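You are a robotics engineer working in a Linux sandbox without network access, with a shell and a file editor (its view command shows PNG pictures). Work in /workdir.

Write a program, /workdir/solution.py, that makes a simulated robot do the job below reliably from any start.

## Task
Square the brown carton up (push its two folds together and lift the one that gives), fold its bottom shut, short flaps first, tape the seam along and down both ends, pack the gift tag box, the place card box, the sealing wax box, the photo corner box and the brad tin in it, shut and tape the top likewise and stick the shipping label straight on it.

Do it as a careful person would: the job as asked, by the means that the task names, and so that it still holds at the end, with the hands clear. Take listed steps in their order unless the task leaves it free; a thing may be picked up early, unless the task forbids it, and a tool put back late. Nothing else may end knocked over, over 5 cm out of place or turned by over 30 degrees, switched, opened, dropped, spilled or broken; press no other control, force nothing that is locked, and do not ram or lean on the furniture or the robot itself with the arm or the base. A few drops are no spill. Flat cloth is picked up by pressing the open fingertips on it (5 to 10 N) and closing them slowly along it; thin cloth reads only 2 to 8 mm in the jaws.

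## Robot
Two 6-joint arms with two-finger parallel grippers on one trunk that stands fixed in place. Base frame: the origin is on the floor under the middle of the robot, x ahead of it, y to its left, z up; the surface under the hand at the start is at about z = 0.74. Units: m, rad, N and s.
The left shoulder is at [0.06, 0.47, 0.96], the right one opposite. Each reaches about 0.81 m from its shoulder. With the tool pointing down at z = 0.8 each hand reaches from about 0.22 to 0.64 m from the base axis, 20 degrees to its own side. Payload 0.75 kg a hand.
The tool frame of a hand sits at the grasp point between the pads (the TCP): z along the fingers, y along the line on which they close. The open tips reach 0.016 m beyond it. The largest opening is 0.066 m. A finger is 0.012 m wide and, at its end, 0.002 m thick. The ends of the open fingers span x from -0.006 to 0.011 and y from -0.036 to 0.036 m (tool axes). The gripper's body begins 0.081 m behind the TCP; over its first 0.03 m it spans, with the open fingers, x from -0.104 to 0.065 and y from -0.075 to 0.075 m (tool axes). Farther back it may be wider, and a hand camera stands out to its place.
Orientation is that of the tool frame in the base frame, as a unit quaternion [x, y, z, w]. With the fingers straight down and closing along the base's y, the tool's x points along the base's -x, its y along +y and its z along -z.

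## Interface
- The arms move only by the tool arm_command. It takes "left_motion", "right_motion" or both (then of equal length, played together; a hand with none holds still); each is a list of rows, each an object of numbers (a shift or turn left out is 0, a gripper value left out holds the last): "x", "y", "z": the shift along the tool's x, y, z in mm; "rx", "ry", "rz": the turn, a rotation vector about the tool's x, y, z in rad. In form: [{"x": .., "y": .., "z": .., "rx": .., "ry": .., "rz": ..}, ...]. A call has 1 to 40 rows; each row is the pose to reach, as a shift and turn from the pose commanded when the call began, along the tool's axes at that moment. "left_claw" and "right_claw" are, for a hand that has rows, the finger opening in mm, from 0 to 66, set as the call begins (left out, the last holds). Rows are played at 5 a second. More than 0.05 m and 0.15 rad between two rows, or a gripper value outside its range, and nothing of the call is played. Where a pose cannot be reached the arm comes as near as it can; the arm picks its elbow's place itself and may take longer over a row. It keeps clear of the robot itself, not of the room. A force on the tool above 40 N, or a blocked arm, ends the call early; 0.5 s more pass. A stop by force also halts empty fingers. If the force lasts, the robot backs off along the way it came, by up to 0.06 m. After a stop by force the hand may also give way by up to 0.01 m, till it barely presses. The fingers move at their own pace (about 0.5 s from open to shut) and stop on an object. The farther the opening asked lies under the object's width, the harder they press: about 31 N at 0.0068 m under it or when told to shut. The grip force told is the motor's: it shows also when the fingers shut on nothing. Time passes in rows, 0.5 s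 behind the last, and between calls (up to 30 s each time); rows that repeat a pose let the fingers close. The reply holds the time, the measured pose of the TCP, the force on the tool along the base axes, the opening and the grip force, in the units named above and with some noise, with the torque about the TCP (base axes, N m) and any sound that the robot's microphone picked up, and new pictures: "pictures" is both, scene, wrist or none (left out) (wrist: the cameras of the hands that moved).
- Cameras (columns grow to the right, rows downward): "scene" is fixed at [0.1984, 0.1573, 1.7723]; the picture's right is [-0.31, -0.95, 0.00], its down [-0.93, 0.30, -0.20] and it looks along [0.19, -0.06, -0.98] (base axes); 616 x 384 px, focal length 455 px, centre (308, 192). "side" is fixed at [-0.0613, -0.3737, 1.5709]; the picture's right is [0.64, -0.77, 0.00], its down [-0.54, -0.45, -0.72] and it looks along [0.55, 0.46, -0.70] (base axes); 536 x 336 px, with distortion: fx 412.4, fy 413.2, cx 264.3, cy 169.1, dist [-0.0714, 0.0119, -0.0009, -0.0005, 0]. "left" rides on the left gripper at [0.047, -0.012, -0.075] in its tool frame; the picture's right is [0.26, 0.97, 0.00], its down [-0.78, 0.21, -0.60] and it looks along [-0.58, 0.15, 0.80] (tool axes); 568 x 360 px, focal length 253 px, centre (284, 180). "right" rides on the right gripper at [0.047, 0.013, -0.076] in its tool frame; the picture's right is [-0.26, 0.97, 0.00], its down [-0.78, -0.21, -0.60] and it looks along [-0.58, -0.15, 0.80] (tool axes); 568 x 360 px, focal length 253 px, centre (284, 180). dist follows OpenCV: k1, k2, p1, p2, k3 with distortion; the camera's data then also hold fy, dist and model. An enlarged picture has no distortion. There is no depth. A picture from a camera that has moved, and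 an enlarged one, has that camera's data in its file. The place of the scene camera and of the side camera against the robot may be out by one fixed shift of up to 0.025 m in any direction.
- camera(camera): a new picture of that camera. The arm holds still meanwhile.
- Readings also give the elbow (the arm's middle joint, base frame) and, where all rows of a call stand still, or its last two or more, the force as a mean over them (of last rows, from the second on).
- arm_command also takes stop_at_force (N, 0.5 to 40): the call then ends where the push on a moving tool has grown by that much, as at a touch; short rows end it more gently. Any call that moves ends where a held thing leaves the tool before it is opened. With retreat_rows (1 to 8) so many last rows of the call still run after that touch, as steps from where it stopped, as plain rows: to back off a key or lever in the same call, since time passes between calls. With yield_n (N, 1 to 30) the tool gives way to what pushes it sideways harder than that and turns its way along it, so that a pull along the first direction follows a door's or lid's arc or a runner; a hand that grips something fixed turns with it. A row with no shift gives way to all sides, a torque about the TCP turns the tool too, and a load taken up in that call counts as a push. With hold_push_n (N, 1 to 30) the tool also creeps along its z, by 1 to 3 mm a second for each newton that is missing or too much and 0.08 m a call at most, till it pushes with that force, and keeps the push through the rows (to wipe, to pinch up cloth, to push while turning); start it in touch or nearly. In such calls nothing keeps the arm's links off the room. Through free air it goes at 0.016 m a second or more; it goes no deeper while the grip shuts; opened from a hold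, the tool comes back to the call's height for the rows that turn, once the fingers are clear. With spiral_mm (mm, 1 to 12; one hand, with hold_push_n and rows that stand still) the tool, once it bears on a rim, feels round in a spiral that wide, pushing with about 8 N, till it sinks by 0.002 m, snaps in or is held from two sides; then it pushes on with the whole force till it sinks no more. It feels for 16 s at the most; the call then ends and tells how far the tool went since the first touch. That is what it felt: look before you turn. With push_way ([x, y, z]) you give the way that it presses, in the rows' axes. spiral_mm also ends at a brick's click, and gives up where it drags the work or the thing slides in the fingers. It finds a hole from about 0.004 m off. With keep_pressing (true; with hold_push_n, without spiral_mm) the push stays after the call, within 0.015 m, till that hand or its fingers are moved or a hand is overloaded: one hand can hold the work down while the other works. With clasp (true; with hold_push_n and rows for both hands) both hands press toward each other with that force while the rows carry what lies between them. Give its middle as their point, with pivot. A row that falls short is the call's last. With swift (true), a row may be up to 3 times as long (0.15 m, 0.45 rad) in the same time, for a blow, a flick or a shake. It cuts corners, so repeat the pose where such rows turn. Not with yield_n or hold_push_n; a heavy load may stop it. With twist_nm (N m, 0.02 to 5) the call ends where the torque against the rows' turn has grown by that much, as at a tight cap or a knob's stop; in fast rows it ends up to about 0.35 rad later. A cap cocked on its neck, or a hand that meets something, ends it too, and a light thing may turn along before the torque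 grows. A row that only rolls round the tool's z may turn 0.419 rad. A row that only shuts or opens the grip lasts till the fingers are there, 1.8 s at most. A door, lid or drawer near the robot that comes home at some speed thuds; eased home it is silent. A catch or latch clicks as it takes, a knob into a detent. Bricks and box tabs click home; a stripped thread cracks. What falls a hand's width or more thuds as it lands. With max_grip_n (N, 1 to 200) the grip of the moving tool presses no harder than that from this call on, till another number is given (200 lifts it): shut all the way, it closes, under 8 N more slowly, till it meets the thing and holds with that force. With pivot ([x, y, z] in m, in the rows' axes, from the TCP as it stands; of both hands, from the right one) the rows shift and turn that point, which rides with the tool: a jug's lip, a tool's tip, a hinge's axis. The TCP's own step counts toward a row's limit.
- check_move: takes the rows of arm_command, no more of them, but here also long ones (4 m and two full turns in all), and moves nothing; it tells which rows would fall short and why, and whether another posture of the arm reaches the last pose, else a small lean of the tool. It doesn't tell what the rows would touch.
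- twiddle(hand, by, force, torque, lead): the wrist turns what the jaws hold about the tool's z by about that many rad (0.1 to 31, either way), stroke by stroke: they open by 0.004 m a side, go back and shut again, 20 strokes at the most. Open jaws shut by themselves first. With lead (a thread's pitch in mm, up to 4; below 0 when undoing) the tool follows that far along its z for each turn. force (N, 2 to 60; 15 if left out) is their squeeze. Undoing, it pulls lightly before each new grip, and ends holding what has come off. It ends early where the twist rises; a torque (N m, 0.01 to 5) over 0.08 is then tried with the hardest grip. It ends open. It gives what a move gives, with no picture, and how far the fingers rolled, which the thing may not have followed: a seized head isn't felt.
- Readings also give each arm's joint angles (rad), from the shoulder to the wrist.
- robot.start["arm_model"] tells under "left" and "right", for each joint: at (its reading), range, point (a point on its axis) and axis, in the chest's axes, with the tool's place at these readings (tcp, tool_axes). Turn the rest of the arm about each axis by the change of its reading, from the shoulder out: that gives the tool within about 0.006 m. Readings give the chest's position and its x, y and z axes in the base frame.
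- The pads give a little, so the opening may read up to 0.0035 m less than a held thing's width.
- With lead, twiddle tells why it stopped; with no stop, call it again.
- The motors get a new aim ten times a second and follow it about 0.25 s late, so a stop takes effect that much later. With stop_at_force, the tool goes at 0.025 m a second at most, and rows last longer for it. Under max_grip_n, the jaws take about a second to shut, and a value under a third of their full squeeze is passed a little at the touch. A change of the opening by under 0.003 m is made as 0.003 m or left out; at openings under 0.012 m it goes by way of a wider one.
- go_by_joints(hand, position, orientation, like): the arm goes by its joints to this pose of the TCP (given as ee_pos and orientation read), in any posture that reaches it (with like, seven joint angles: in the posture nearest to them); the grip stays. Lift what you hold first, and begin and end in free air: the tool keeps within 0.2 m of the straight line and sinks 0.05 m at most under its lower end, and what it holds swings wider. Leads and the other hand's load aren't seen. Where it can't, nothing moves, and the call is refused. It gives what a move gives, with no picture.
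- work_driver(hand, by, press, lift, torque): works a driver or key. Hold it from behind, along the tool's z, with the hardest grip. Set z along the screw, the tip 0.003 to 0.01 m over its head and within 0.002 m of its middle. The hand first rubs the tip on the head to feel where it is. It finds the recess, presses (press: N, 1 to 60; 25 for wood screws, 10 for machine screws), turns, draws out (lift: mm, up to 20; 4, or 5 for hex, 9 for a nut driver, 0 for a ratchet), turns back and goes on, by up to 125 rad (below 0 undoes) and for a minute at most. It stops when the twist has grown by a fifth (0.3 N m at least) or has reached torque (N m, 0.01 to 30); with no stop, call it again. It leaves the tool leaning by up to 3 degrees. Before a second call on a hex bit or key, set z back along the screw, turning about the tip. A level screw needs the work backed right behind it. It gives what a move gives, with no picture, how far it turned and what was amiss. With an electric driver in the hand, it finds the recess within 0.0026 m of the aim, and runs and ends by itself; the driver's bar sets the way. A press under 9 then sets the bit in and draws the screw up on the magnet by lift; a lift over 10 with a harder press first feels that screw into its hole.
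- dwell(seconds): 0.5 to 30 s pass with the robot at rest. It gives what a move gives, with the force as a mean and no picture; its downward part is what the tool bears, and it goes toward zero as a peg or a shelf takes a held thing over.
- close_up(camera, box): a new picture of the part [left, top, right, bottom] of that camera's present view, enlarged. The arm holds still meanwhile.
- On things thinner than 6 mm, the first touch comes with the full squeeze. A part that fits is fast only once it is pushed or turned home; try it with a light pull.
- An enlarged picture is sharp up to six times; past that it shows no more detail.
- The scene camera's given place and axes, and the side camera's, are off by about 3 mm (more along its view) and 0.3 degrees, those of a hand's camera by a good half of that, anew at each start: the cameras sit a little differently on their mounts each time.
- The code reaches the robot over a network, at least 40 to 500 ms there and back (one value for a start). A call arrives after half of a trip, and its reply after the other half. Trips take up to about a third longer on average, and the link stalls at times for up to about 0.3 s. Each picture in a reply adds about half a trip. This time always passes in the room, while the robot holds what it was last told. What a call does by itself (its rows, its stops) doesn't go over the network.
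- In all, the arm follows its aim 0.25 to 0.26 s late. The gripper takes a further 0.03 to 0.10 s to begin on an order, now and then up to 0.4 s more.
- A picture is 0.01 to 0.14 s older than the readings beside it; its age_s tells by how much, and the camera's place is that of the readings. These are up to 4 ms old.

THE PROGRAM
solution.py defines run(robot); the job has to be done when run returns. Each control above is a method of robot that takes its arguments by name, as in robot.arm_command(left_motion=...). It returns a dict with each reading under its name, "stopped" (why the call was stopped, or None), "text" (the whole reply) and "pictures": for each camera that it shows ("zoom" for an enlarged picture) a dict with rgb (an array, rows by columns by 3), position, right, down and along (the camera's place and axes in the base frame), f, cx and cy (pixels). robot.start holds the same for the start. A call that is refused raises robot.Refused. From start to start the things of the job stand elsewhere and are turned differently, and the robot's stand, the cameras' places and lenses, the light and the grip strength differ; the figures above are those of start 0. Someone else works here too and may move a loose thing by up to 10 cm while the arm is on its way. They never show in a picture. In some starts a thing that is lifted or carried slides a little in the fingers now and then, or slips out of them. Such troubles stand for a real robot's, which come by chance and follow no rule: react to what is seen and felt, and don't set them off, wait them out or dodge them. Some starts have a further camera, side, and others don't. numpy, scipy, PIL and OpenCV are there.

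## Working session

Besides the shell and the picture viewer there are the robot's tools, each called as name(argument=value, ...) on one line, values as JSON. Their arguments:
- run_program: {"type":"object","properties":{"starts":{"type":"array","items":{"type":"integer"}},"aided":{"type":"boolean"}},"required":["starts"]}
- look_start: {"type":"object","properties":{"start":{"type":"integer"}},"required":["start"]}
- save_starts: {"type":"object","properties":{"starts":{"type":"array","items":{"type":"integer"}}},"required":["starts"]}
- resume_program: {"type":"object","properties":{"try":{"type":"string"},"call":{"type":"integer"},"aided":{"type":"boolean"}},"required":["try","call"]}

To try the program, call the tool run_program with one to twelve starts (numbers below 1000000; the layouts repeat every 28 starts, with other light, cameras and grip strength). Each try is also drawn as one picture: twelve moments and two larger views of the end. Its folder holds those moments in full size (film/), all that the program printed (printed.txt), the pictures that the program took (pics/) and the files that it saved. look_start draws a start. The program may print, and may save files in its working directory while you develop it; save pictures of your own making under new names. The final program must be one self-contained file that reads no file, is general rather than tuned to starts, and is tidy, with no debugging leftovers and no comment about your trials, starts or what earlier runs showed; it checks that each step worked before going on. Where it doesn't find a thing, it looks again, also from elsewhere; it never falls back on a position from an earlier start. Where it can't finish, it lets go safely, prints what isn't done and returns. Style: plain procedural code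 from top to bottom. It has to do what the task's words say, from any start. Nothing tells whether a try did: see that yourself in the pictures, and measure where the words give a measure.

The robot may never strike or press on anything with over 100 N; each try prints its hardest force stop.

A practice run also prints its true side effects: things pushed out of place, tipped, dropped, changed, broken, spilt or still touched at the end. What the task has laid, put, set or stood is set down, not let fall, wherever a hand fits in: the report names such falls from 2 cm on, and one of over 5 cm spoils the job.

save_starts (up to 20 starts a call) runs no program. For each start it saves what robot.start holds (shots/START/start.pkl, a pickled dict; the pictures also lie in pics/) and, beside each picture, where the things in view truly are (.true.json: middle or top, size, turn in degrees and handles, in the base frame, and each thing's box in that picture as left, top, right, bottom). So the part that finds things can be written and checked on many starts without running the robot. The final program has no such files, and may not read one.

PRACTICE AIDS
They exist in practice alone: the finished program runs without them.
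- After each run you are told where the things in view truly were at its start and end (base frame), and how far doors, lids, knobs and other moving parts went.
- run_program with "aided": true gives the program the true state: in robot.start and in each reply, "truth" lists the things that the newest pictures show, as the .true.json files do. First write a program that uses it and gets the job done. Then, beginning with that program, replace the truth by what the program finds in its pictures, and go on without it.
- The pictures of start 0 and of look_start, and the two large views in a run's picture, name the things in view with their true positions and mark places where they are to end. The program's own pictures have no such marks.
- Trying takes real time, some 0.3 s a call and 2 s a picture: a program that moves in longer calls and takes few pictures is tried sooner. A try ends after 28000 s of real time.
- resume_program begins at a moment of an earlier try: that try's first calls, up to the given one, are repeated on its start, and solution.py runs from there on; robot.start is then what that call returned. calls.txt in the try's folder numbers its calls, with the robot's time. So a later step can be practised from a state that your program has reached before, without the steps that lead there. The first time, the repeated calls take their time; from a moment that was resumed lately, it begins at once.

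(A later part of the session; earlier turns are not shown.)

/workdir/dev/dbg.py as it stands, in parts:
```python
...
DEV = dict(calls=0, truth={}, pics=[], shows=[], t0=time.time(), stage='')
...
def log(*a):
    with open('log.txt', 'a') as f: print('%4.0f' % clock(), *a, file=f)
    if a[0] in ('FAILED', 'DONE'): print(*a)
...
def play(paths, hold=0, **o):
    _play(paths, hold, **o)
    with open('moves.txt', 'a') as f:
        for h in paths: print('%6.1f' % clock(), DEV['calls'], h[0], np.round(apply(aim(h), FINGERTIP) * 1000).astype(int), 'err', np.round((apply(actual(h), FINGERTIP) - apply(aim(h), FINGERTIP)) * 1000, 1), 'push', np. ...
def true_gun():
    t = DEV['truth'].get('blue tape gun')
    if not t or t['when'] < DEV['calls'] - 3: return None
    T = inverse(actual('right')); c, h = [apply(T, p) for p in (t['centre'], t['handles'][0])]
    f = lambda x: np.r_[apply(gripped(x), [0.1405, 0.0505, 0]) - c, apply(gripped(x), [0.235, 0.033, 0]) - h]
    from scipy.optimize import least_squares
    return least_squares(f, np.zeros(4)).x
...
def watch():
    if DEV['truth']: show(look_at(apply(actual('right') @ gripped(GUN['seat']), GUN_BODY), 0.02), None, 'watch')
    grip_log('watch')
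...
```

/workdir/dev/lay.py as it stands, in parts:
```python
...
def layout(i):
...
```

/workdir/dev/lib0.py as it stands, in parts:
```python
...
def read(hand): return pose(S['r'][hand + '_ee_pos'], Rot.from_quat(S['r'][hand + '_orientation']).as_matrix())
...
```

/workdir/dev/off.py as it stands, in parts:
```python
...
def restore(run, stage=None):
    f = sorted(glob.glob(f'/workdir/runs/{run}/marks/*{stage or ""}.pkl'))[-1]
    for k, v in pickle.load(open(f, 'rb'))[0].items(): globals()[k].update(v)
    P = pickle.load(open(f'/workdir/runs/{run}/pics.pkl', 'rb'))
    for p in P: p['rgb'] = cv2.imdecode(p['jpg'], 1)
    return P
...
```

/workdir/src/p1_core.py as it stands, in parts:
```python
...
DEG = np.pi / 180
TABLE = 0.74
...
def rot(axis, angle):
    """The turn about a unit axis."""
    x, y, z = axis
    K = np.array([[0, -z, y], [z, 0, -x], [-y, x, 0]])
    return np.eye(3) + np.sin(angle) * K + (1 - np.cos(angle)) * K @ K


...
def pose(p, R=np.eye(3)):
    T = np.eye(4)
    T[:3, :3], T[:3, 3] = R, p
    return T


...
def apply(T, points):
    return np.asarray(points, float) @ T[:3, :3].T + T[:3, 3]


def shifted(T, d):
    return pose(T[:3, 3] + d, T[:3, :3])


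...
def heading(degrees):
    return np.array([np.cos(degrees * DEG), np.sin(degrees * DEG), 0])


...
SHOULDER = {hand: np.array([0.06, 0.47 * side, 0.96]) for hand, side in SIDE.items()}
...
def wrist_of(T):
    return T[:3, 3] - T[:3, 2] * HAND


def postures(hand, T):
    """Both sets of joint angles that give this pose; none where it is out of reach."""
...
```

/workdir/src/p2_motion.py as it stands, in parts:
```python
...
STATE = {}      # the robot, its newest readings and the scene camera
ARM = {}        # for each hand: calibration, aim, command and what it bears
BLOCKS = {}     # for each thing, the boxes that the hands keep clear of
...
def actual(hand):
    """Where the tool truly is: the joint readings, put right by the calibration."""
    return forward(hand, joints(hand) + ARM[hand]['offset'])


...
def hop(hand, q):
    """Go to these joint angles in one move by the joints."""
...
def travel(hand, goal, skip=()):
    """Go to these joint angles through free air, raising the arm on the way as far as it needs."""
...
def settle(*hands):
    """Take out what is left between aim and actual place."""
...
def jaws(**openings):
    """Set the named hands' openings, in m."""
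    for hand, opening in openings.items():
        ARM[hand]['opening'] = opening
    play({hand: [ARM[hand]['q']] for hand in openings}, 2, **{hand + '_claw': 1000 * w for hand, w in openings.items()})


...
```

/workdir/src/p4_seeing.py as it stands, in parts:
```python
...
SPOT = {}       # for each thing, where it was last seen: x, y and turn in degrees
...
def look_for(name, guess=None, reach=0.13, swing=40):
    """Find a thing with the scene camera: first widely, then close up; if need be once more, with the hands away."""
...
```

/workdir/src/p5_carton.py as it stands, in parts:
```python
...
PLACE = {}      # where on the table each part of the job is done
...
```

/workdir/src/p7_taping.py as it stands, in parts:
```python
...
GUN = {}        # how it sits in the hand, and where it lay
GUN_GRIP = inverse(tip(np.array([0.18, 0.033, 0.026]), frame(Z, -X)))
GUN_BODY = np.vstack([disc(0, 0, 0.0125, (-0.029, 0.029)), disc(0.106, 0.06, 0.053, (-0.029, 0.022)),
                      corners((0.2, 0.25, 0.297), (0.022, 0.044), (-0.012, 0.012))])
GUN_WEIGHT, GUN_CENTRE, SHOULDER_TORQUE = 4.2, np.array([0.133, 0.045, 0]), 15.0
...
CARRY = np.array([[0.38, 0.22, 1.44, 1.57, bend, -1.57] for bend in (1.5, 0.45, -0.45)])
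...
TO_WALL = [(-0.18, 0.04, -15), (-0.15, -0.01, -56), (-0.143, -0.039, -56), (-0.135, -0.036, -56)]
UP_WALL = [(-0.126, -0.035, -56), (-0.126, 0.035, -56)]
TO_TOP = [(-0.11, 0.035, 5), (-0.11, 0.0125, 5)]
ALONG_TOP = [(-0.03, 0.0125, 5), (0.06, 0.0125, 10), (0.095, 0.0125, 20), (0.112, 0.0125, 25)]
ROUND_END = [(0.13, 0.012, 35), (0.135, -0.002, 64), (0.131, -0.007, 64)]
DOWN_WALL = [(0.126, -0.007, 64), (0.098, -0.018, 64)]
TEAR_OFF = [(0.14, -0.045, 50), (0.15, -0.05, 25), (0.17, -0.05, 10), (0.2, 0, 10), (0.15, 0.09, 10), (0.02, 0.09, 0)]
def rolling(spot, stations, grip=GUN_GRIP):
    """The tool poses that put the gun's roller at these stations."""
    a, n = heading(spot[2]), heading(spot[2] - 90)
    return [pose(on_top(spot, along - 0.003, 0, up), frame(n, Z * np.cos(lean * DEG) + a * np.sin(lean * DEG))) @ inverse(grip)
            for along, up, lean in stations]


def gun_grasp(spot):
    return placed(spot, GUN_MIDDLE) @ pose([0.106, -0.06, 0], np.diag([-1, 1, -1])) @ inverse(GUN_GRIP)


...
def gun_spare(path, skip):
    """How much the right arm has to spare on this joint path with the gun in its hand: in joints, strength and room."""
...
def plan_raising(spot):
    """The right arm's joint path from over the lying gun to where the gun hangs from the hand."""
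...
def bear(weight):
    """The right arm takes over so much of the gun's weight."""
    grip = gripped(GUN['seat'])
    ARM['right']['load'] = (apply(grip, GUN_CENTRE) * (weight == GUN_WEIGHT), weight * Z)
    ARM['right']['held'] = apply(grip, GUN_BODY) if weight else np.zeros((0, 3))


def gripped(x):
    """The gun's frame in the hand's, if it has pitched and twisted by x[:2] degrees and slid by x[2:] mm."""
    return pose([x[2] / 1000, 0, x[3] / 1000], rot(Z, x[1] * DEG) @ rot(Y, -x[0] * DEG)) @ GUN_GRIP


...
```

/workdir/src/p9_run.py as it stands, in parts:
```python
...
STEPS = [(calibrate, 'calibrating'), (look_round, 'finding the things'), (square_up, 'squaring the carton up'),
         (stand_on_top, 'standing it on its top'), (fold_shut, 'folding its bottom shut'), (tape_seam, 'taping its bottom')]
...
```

```bash
cd /workdir; cat > tmp/p4.py <<'E'
exec(open('/workdir/dev/lay.py').read())
P=restore('100_start17','tape_seam')
spot=SPOT['carton']; print(spot, PLACE)
st=TO_WALL + UP_WALL + TO_TOP + ALONG_TOP + ROUND_END + DOWN_WALL + TEAR_OFF
for stance in ('inverted','upright'):
  STATE['stance']=stance
  for pitch in (-8,0,8,15):
    way=rolling(spot,st,gripped([pitch,0,7,3]))
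    path=np.array([min(postures('right', T), key=lambda q: q[4], default=np.zeros(6)) for T in way])
    print(stance,pitch,'q5',np.round(path[:,4],2)); print('    q4',np.round(path[:,3],1)); print('    q6',np.round(path[:,5],1)); print('    r',np.round([np.linalg.norm(wrist_of(T)-SHOULDER['right']) for T in way],2), np.round(gun_spare(path,('carton','tape gun')),2))
E
python3 tmp/p4.py; grep -n "go_by_joints" runs/102_start17/calls.txt | tail -6 | cut -c1-400
```

```text
[  0.3969  -0.0307 132.64    86.      45.      90.      45.      90.    ] {'middle': array([ 0.4   ,  0.0025, 90.    ]), 'taping': array([  0.3977,  -0.0308, 137.39  ])}
inverted -8 q5 [-0.73 -0.97 -1.03 -1.03 -1.03 -0.87 -0.64 -0.71 -0.71 -0.75 -0.77 -0.78 -0.8  -0.83 -0.84 -0.84 -0.86 -0.89 -0.91 -0.93 -0.85 -0.66 -0.5 ]
    q4 [-0.6 -0.5 -0.5 -0.4 -0.4 -0.5 -0.2 -0.2  0.2  0.5  0.7  0.8  0.9  1.   0.9  0.9  0.8  0.9  0.8  0.8  0.9  1.   0.5]
    q6 [ 0.8  1.3  1.3  1.3  1.2  1.3  0.1  0.1 -0.2 -0.6 -1.  -1.1 -1.4 -1.9 -1.9 -1.9 -1.8 -1.6 -1.1 -0.8 -1.  -1.2 -0.4]
    r [0.41 0.41 0.41 0.4  0.4  0.4  0.39 0.38 0.38 0.4  0.43 0.45 0.47 0.5  0.5  0.5  0.48 0.49 0.45 0.44 0.47 0.47 0.41] [0.49 0.35 0.07 0.54 0.83]
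inverted 0 q5 [-0.59 -0.91 -0.97 -0.96 -0.96 -0.82 -0.41 -0.48 -0.48 -0.58 -0.67 -0.71 -0.77 -0.89 -0.89 -0.89 -0.89 -0.89 -0.82 -0.8  -0.76 -0.61 -0.31]
    q4 [-0.9 -0.8 -0.7 -0.7 -0.7 -0.8 -0.3 -0.2  0.3  0.8  1.   1.1  1.2  1.2  1.2  1.2  1.1  1.1  1.   1.   1.2  1.4  0.8]
    q6 [ 1.1  1.5  1.4  1.4  1.4  1.6  0.2  0.1 -0.3 -0.9 -1.2 -1.4 -1.7 -2.2 -2.1 -2.1 -2.  -1.8 -1.3 -1.  -1.2 -1.5 -0.8]
    r [0.42 0.42 0.42 0.41 0.41 0.41 0.4  0.39 0.39 0.41 0.44 0.46 0.48 0.52 0.52 0.52 0.49 0.5  0.47 0.45 0.48 0.49 0.43] [0.46 0.16 0.05 0.55 0.7 ]
inverted 8 q5 [-0.51 -0.9  -0.93 -0.93 -0.92 -0.82 -0.18 -0.25 -0.27 -0.47 -0.62 -0.69 -0.8  -0.98 -0.98 -0.98 -0.96 -0.93 -0.78 -0.7  -0.71 -0.63 -0.21]
    q4 [-1.3 -1.  -1.  -0.9 -0.9 -1.1 -0.5 -0.3  0.5  1.2  1.4  1.4  1.5  1.4  1.4  1.4  1.3  1.4  1.3  1.2  1.5  1.8  1.6]
    q6 [ 1.4  1.7  1.6  1.6  1.6  1.8  0.4  0.2 -0.6 -1.2 -1.6 -1.7 -1.9 -2.4 -2.3 -2.3 -2.2 -2.  -1.5 -1.2 -1.5 -1.9 -1.6]
    r [0.44 0.44 0.43 0.43 0.42 0.43 0.41 0.4  0.4  0.43 0.46 0.48 0.5  0.54 0.54 0.54 0.52 0.52 0.48 0.46 0.49 0.51 0.45] [0.4  0.03 0.01 0.59 0.59]
inverted 15 q5 [-0.52 -0.92 -0.94 -0.93 -0.92 -0.86 -0.07 -0.07 -0.15 -0.44 -0.65 -0.74 -0.87 -1.09 -1.08 -1.08 -1.05 -1.   -0.79 -0.66 -0.72 -0.71 -0.3 ]
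    q4 [-1.7 -1.3 -1.2 -1.2 -1.2 -1.3 -2.1 -1.1  1.4  1.6  1.7  1.7  1.7  1.6  1.6  1.6  1.5  1.6  1.6  1.5  1.8  2.   2.4]
    q6 [ 1.8  1.9  1.8  1.8  1.8  2.   2.   1.  -1.4 -1.7 -1.9 -2.  -2.1 -2.5 -2.5 -2.5 -2.4 -2.2 -1.8 -1.5 -1.8 -2.1 -2.4]
    r [0.46 0.46 0.45 0.45 0.44 0.45 0.43 0.42 0.42 0.45 0.48 0.49 0.52 0.57 0.56 0.56 0.54 0.54 0.5  0.47 0.51 0.52 0.47] [ 0.32 -0.08 -0.02  0.64  0.53]
upright -8 q5 [-0.91 -1.11 -1.17 -1.17 -1.17 -1.04 -0.87 -0.94 -0.93 -0.94 -0.93 -0.93 -0.93 -0.93 -0.94 -0.94 -0.97 -0.99 -1.04 -1.06 -0.97 -0.79 -0.71]
    q4 [-0.5 -0.5 -0.4 -0.4 -0.4 -0.4 -0.2 -0.1  0.1  0.5  0.6  0.7  0.8  0.9  0.9  0.8  0.8  0.8  0.7  0.7  0.8  0.8  0.3]
    q6 [ 0.6  1.2  1.2  1.2  1.2  1.2  0.   0.  -0.2 -0.5 -0.8 -1.  -1.2 -1.8 -1.8 -1.7 -1.6 -1.4 -0.9 -0.6 -0.8 -0.9 -0.3]
    r [0.39 0.42 0.42 0.41 0.41 0.4  0.36 0.36 0.36 0.39 0.41 0.43 0.46 0.5  0.5  0.5  0.48 0.49 0.45 0.44 0.46 0.45 0.38] [0.35 0.56 0.05 0.03 0.6 ]
upright 0 q5 [-0.74 -1.04 -1.09 -1.09 -1.09 -0.97 -0.64 -0.71 -0.71 -0.75 -0.8  -0.82 -0.86 -0.95 -0.96 -0.96 -0.97 -0.96 -0.93 -0.91 -0.85 -0.68 -0.5 ]
    q4 [-0.7 -0.7 -0.7 -0.6 -0.6 -0.7 -0.2 -0.2  0.2  0.6  0.8  0.9  1.   1.1  1.1  1.1  1.   1.   0.9  0.8  1.   1.1  0.5]
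    q6 [ 0.8  1.4  1.3  1.3  1.3  1.4  0.1  0.  -0.2 -0.6 -1.  -1.2 -1.4 -2.  -2.  -1.9 -1.8 -1.6 -1.1 -0.8 -1.  -1.2 -0.4]
    r [0.4  0.43 0.43 0.42 0.42 0.41 0.37 0.36 0.36 0.39 0.42 0.44 0.47 0.52 0.52 0.51 0.49 0.5  0.46 0.44 0.46 0.46 0.39] [0.33 0.35 0.02 0.12 0.5 ]
upright 8 q5 [-0.61 -0.99 -1.03 -1.02 -1.02 -0.92 -0.41 -0.48 -0.49 -0.59 -0.69 -0.75 -0.84 -1.01 -1.01 -1.01 -1.   -0.97 -0.84 -0.78 -0.75 -0.62 -0.3 ]
    q4 [-1.  -0.9 -0.9 -0.9 -0.8 -0.9 -0.2 -0.2  0.3  0.9  1.1  1.2  1.3  1.3  1.3  1.3  1.2  1.3  1.2  1.1  1.3  1.4  0.8]
    q6 [ 1.1  1.5  1.5  1.5  1.4  1.6  0.1  0.1 -0.3 -0.9 -1.2 -1.4 -1.7 -2.2 -2.2 -2.1 -2.  -1.8 -1.3 -1.  -1.2 -1.5 -0.7]
    r [0.41 0.44 0.44 0.43 0.43 0.42 0.38 0.37 0.38 0.4  0.44 0.45 0.49 0.54 0.54 0.53 0.51 0.52 0.47 0.45 0.47 0.47 0.41] [ 0.28  0.15 -0.    0.17  0.37]
upright 15 q5 [-0.54 -0.98 -1.   -1.   -0.99 -0.92 -0.21 -0.27 -0.3  -0.48 -0.65 -0.73 -0.86 -1.09 -1.09 -1.08 -1.06 -1.01 -0.81 -0.69 -0.7  -0.63 -0.2 ]
    q4 [-1.3 -1.1 -1.1 -1.1 -1.1 -1.1 -0.3 -0.2  0.5  1.2  1.4  1.5  1.5  1.5  1.5  1.5  1.4  1.5  1.4  1.3  1.5  1.8  1.5]
    q6 [ 1.4  1.7  1.6  1.6  1.6  1.8  0.2  0.1 -0.6 -1.2 -1.5 -1.7 -1.9 -2.3 -2.3 -2.3 -2.2 -2.  -1.5 -1.2 -1.5 -1.8 -1.4]
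    r [0.43 0.45 0.45 0.45 0.44 0.44 0.39 0.39 0.39 0.42 0.45 0.47 0.5  0.56 0.56 0.55 0.53 0.53 0.48 0.46 0.49 0.49 0.43] [ 0.22  0.05 -0.04  0.16  0.28]
186:186 299.9 s go_by_joints
187:187 301.7 s go_by_joints
193:193 309.7 s go_by_joints
194:194 311.8 s go_by_joints
212:212 335.6 s go_by_joints
222:222 348.9 s go_by_joints
```

```bash
cd /workdir; cat > tmp/extra.py <<'E'
def tape_seam():
    look_for('tape gun')
    over, down, *up, away = plan_raising(SPOT['tape gun'])
    travel('right', over); jaws(right=0.05); play({'right': down}); settle('right'); jaws(right=0)
    GUN.update(seat=np.array([5., 0, 2, 1]), place=SPOT['tape gun']); del BLOCKS['tape gun']
    def w(tag):
        watch(); t = DEV['truth']['blue tape gun']; T = actual('right'); log(tag, 'hand tilt', np.round(np.degrees(np.arccos(-T[2, 2])), 1), 'x.z', np.round(np.degrees(np.arcsin(T[2,0])),1), 'y.z', np.round(np.degrees(np.arcsin(T[2,1])),1), 'low', np.round(apply(T @ gripped(true_gun()), GUN_BODY)[:, 2].min(), 4), np.round(ARM['right']['q'], 2))
    w('grasp'); bear(3)
    for k in range(0, len(up), 3): play({'right': np.vstack(up[k:k + 3])}); w('up%d' % k)
    bear(GUN_WEIGHT); play({'right': away}); w('away')
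    for q in CARRY: hop('right', q); w('carry')
STEPS[5] = (tape_seam, '')
E
./mk 100_start17 tape_seam
```

```text
 273 MARK tape_seam call 169 real 104
```

resume_program(try="100_start17", call=169, aided=true)

```text
start 17: the program ran to its end; ended at 303 s after 29 calls; force stops 0; side effects: order tape gun is still touched; picture: runs/103_start17/film.png
truly, at the start (base frame, m): gift tag box middle [0.566, 0.382, 0.759], turned -91.0 degrees; brown carton inside top [0.451, 0.074, 0.818], turned -121.0 degrees; place card box middle [0.569, 0.292, 0.76], turned -85.0 degrees; sealing wax box middle [0.431, 0.377, 0.757], turned -85.0 degrees; photo corner box middle [0.459, 0.288, 0.758], turned -91.0 degrees; brad tin middle [0.379, 0.285, 0.756], turned -88.0 degrees; shipping label middle [0.474, -0.436, 0.815], turned -90.0 degrees; brown carton back bottom flap middle [0.336, -0.032, 0.751], turned to 0.0 degrees (shut 90.0, open 0.0); brown carton back wall middle [0.41, -0.077, 0.751], turned to 178.0 degrees (shut 90.0, open 0.0); brown carton back top flap middle [0.484, -0.121, 0.751], turned to 0.0 degrees (shut 90.0, open 0.0); brown carton front bottom flap middle [0.413, 0.096, 0.742], turned to 0.0 degrees (shut 90.0, open 0.0); brown carton left bottom flap middle [0.434, 0.124, 0.748], turned to 0.0 degrees (shut 90.0, open 0.0); brown carton left wall middle [0.505, 0.082, 0.748], turned to 2.0 degrees (shut 90.0, open 0.0); brown carton front top flap middle [0.561, 0.007, 0.742], turned to 0.0 degrees (shut 90.0, open 0.0); blue tape gun middle [0.52, -0.252, 0.769], turned 15.0 degrees; order tray middle [0.482, 0.334, 0.745], turned -88.0 degrees
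truly, at the end (base frame, m): brown carton middle [0.342, -0.08, 0.864], turned -47.0 degrees; gift tag box middle [0.566, 0.382, 0.759], turned -91.0 degrees; brown carton inside top [0.398, -0.028, 0.906], turned -47.0 degrees; place card box middle [0.569, 0.292, 0.76], turned -85.0 degrees; sealing wax box middle [0.431, 0.377, 0.757], turned -85.0 degrees; photo corner box middle [0.459, 0.288, 0.758], turned -91.0 degrees; brad tin middle [0.379, 0.285, 0.756], turned -88.0 degrees; shipping label middle [0.474, -0.436, 0.815], turned -90.0 degrees; blue tape gun middle [0.642, -0.345, 1.162], turned -15.0 degrees; brown carton right bottom flap middle [0.452, -0.083, 0.905], turned to 94.4 degrees (shut 90.0, open 0.0); brown carton right wall middle [0.477, -0.112, 0.864], turned to 87.4 degrees (shut 90.0, open 0.0)
truly, parts that move: brown carton back bottom flap turns from 90 (shut) to 0 (open) degrees: 0 at the start, 0 to 44.8 on the way, 44.8 at the end; brown carton back wall turns from 90 (shut) to 0 (open) degrees: 178 at the start, 92.6 to 178 on the way, 92.6 at the end; brown carton back top flap turns from 90 (shut) to 0 (open) degrees: 0 at the start, 0 to 1.5 on the way, 1.5 at the end; brown carton front bottom flap turns from 90 (shut) to 0 (open) degrees: 0 at the start, 0 to 44.9 on the way, 44.9 at the end; brown carton left bottom flap turns from 90 (shut) to 0 (open) degrees: 0 at the start, 0 to 94.5 on the way, 94.5 at the end; brown carton left wall turns from 90 (shut) to 0 (open) degrees: 2 at the start, 2 to 87.4 on the way, 87.4 at the end; brown carton front top flap turns from 90 (shut) to 0 (open) degrees: 0 at the start, 0 to 1 on the way, 1 at the end; brown carton right wall turns from 90 (shut) to 0 (open) degrees: 87.4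 at the start, 87.4 to 87.4 on the way, 87.4 at the end
DONE
```

```bash
cd /workdir; cat runs/103*/log.txt | cut -c1-150 | sed 's/seat.*true/true/'; ./sh 103 2 0 4 380
```

```text
 273 resumed /workdir/runs/100_start17/marks/00272.7_tape_seam.pkl 272.8
 273 MARK tape_seam call 169 real 0
 273 tape gun scene 0 [ 552 -233] 16.0 m0.94
 273 tape gun scene 1 [ 552 -233] 15.8 m0.97
 288 watch true [-0.  -8.3  2.4  0.9] [-362  -43 -145]
 288 grasp hand tilt 0.1 x.z -0.1 y.z -0.1 low 0.7399 [ 0.42  0.71  1.56  0.    0.88 -2.84]
 290 watch true [-0.1 -0.9  3.6  1.3] [-372   -8 -145]
 290 up0 hand tilt 15.4 x.z -14.7 y.z -4.4 low 0.737 [ 0.36  0.71  1.39  0.15  1.28 -2.92]
 292 watch true [-0.4  0.1  2.7  0.9] [-362   32 -149]
 292 up3 hand tilt 31.1 x.z -29.7 y.z -8.4 low 0.7329 [ 0.3   0.74  1.24  0.29  1.61 -2.89]
 293 watch true [-0.8 -0.1  2.7  1.4] [-342   75 -152]
 293 up6 hand tilt 46.2 x.z -44.0 y.z -11.5 low 0.7326 [ 0.22  0.76  1.19  0.48  1.84 -2.8 ]
 294 watch true [-2.8  0.8  1.4  1.8] [-315  123 -155]
 294 up9 hand tilt 61.6 x.z -57.6 y.z -14.3 low 0.733 [ 0.14  0.75  1.28  0.72  1.92 -2.7 ]
 296 watch true [-2.5  0.9  2.3  1.9] [-301  135 -156]
 296 up12 hand tilt 66.7 x.z -61.6 y.z -15.4 low 0.734 [ 0.1   0.73  1.35  0.8   1.92 -2.68]
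 297 watch true [11.6  0.8  4.4  1. ] [-263  138 -105]
 297 away hand tilt 66.7 x.z -61.5 y.z -15.4 low 0.7905 [ 0.1   0.63  1.28  0.86  2.03 -2.55]
 299 watch true [11.2  1.1  4.   3.3] [-15 106 127]
 299 carry hand tilt 89.9 x.z -85.7 y.z 4.3 low 1.0224 [ 0.38  0.22  1.44  1.57  1.5  -1.57]
 301 watch true [11.3  0.4  5.   4.3] [-183  -57  109]
 301 carry hand tilt 86.2 x.z -85.7 y.z 2.0 low 1.0061 [ 0.38  0.22  1.44  1.57  0.45 -1.57]
 303 watch true [11.3 -0.6  3.8  2.9] [-381  -11  107]
 303 carry hand tilt 86.3 x.z -86.0 y.z -1.6 low 1.0043 [ 0.38  0.22  1.44  1.57 -0.45 -1.57]
 303 MARK end call 198 real 21
 303 DONE
10
```

View /workdir/tmp/a.png

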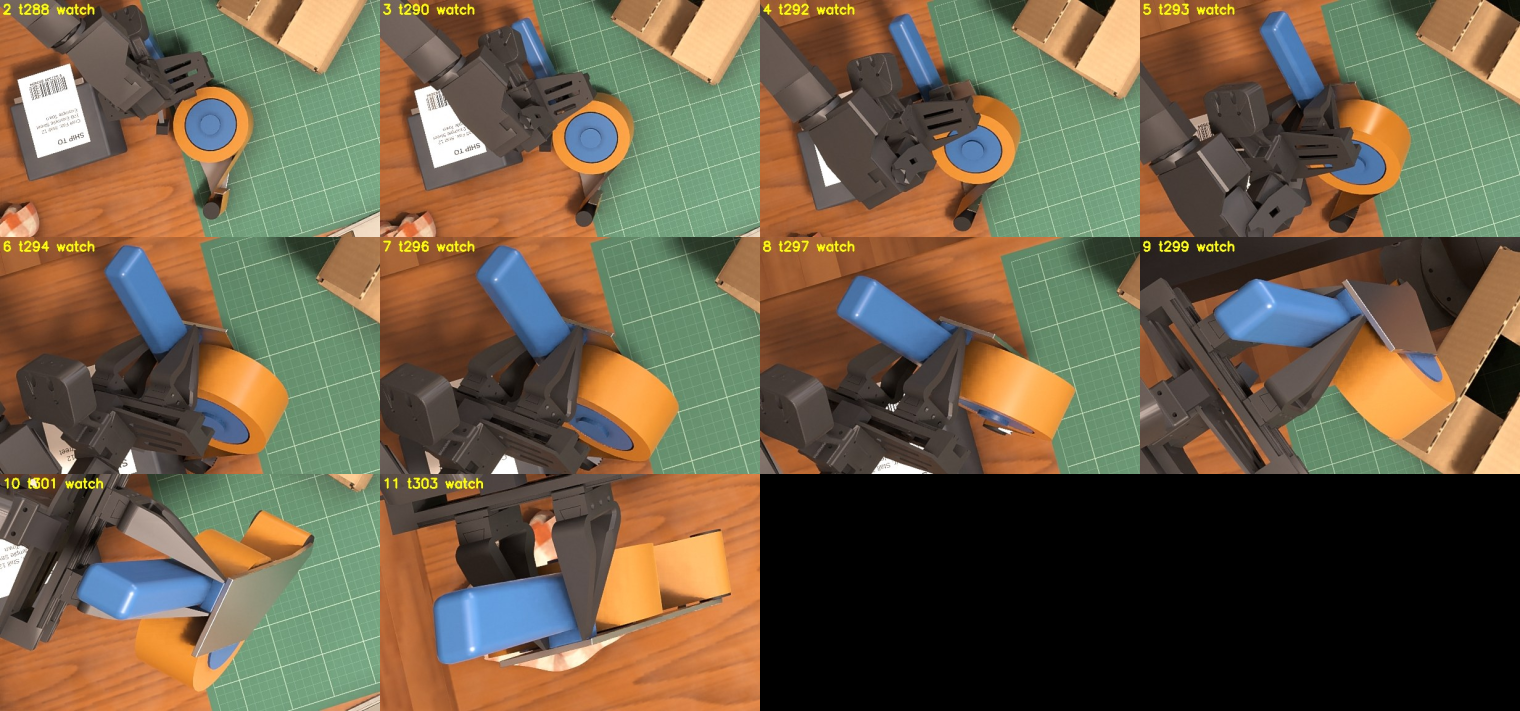

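```bash
cd /workdir; cat > tmp/p5.py <<'E'
exec(open('/workdir/dev/lay.py').read())
import multiprocessing as mp
def raising(spot, askew, pull, sideways, turn):
    lying = gun_grasp(spot)
    way = []
    for t in np.linspace(0, 1, 14):
        R = rot(Z, (askew + turn * t * t) * DEG) @ rot(heading(spot[2] + 90 - sideways), TOP * t * DEG) @ lying[:3, :3]
        low = (apply(GUN_GRIP, GUN_BODY) @ R[2]).min()
        way.append(pose(np.r_[lying[:2, 3] - pull * t * heading(spot[2])[:2], TABLE - 0.001 - 0.005 * t - low], R))
    return [shifted(way[0], 0.08 * Z)] + way + [shifted(way[-1], 0.07 * Z)]
_bp=best_plan
def best_plan(m,s,st):
    s=s+[(a,p,w,t-25) for a,p,w,t in s if t<-20]
    x=_bp(m,s,st); OUT.append((np.round(x,2),np.round(m(x),2))); return x
def one(i):
    global TOP, OUT
    layout(i); OUT=[]; STATE['stance']='inverted'
    for TOP in (66,82): plan_raising(SPOT['tape gun'])
    return f"{i} {np.round(SPOT['tape gun'],2)} "+' | '.join(f'{a} {b}' for a,b in OUT)
with mp.Pool(4) as p: print('\n'.join(p.map(one,range(0,28,2))))
E
nproc; time python3 tmp/p5.py; grep -o "right_grip_force[^,]*" -r runs/103*/calls.txt | head -3
```

```text
2
0 [ 0.49 -0.2  -1.  ] [ -0.04   0.02  23.27 -13.38] [0.22 0.63 0.3  0.14 0.23 0.2  0.35] | [  0.13  -0.    24.03 -27.25] [0.22 0.63 0.26 0.14 0.25 0.2  0.41]
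2 [ 0.44 -0.21 -1.92] [-6.27  0.04 18.15 -2.77] [0.22 0.53 0.43 0.14 0.28 0.16 0.32] | [ -6.28   0.05  17.1  -13.64] [0.2  0.53 0.46 0.14 0.2  0.16 0.29]
4 [ 0.47 -0.2  14.01] [ -1.23  -0.01  -6.74 -64.27] [0.21 0.59 0.23 0.14 0.29 0.19 0.41] | [ -2.77   0.04   0.58 -57.58] [0.2  0.59 0.29 0.14 0.24 0.18 0.32]
6 [ 0.52 -0.27 11.79] [ -9.67  -0.01   3.71 -48.8 ] [0.16 0.61 0.2  0.14 0.2  0.14 0.42] | [ -9.49   0.03   1.46 -59.66] [0.16 0.61 0.25 0.14 0.2  0.14 0.33]
8 [ 0.53 -0.16  0.  ] [  0.     0.06  27.05 -10.9 ] [0.27 0.78 0.21 0.13 0.28 0.2  0.27] | [ -0.     0.08  24.26 -20.8 ] [0.26 0.78 0.21 0.13 0.24 0.2  0.24]
10 [ 0.55 -0.19  8.14] [ -2.93   0.09  20.04 -21.63] [0.19 0.76 0.22 0.14 0.21 0.18 0.23] | [ -2.78   0.09  18.73 -33.01] [0.19 0.76 0.21 0.14 0.21 0.18 0.21]
12 [  0.49  -0.29 -10.38] [ -1.63   0.    15.31 -23.43] [0.26 0.53 0.38 0.13 0.33 0.19 0.39] | [ -1.63   0.04  16.98 -25.48] [0.22 0.53 0.43 0.13 0.23 0.19 0.31]
14 [ 0.45 -0.19 -6.  ] [  0.     0.03  18.91 -11.32] [0.3  0.58 0.38 0.14 0.31 0.2  0.34] | [  0.     0.05  17.63 -18.83] [0.26 0.58 0.39 0.14 0.27 0.2  0.31]
16 [ 0.44 -0.19  6.  ] [ -0.04   0.08  15.16 -12.66] [0.19 0.54 0.46 0.12 0.21 0.2  0.25] | [ -1.13   0.04  19.38 -24.41] [0.18 0.54 0.41 0.12 0.19 0.19 0.31]
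18 [ 0.47 -0.24  4.51] [ -9.91  -0.02  15.73 -28.57] [0.27 0.54 0.32 0.13 0.3  0.14 0.44] | [ -9.9   -0.03  13.84 -41.73] [0.28 0.54 0.3  0.13 0.31 0.14 0.45]
20 [ 0.52 -0.28 -2.  ] [ -1.92   0.1   14.25 -16.91] [0.17 0.6  0.39 0.14 0.19 0.19 0.2 ] | [ -1.48   0.1   15.5  -30.47] [0.17 0.6  0.38 0.14 0.17 0.19 0.2 ]
22 [ 0.45 -0.23  0.  ] [  0.     0.04   9.06 -28.52] [0.27 0.51 0.45 0.14 0.3  0.2  0.32] | [ -0.     0.06   8.63 -40.45] [0.27 0.51 0.45 0.14 0.32 0.2  0.28]
24 [ 0.52 -0.2  13.8 ] [ -6.92   0.04  13.9  -33.29] [0.17 0.69 0.23 0.14 0.21 0.16 0.32] | [ -5.85   0.05   8.75 -49.95] [0.18 0.69 0.21 0.14 0.21 0.16 0.3 ]
26 [  0.45  -0.2  -12.  ] [ 2.96  0.07 18.45  1.92] [0.25 0.57 0.42 0.14 0.21 0.18 0.26] | [  3.41   0.08  16.83 -10.71] [0.24 0.57 0.42 0.14 0.21 0.18 0.25]
real	0m34.045s
user	1m6.566s
sys	0m0.333s
```

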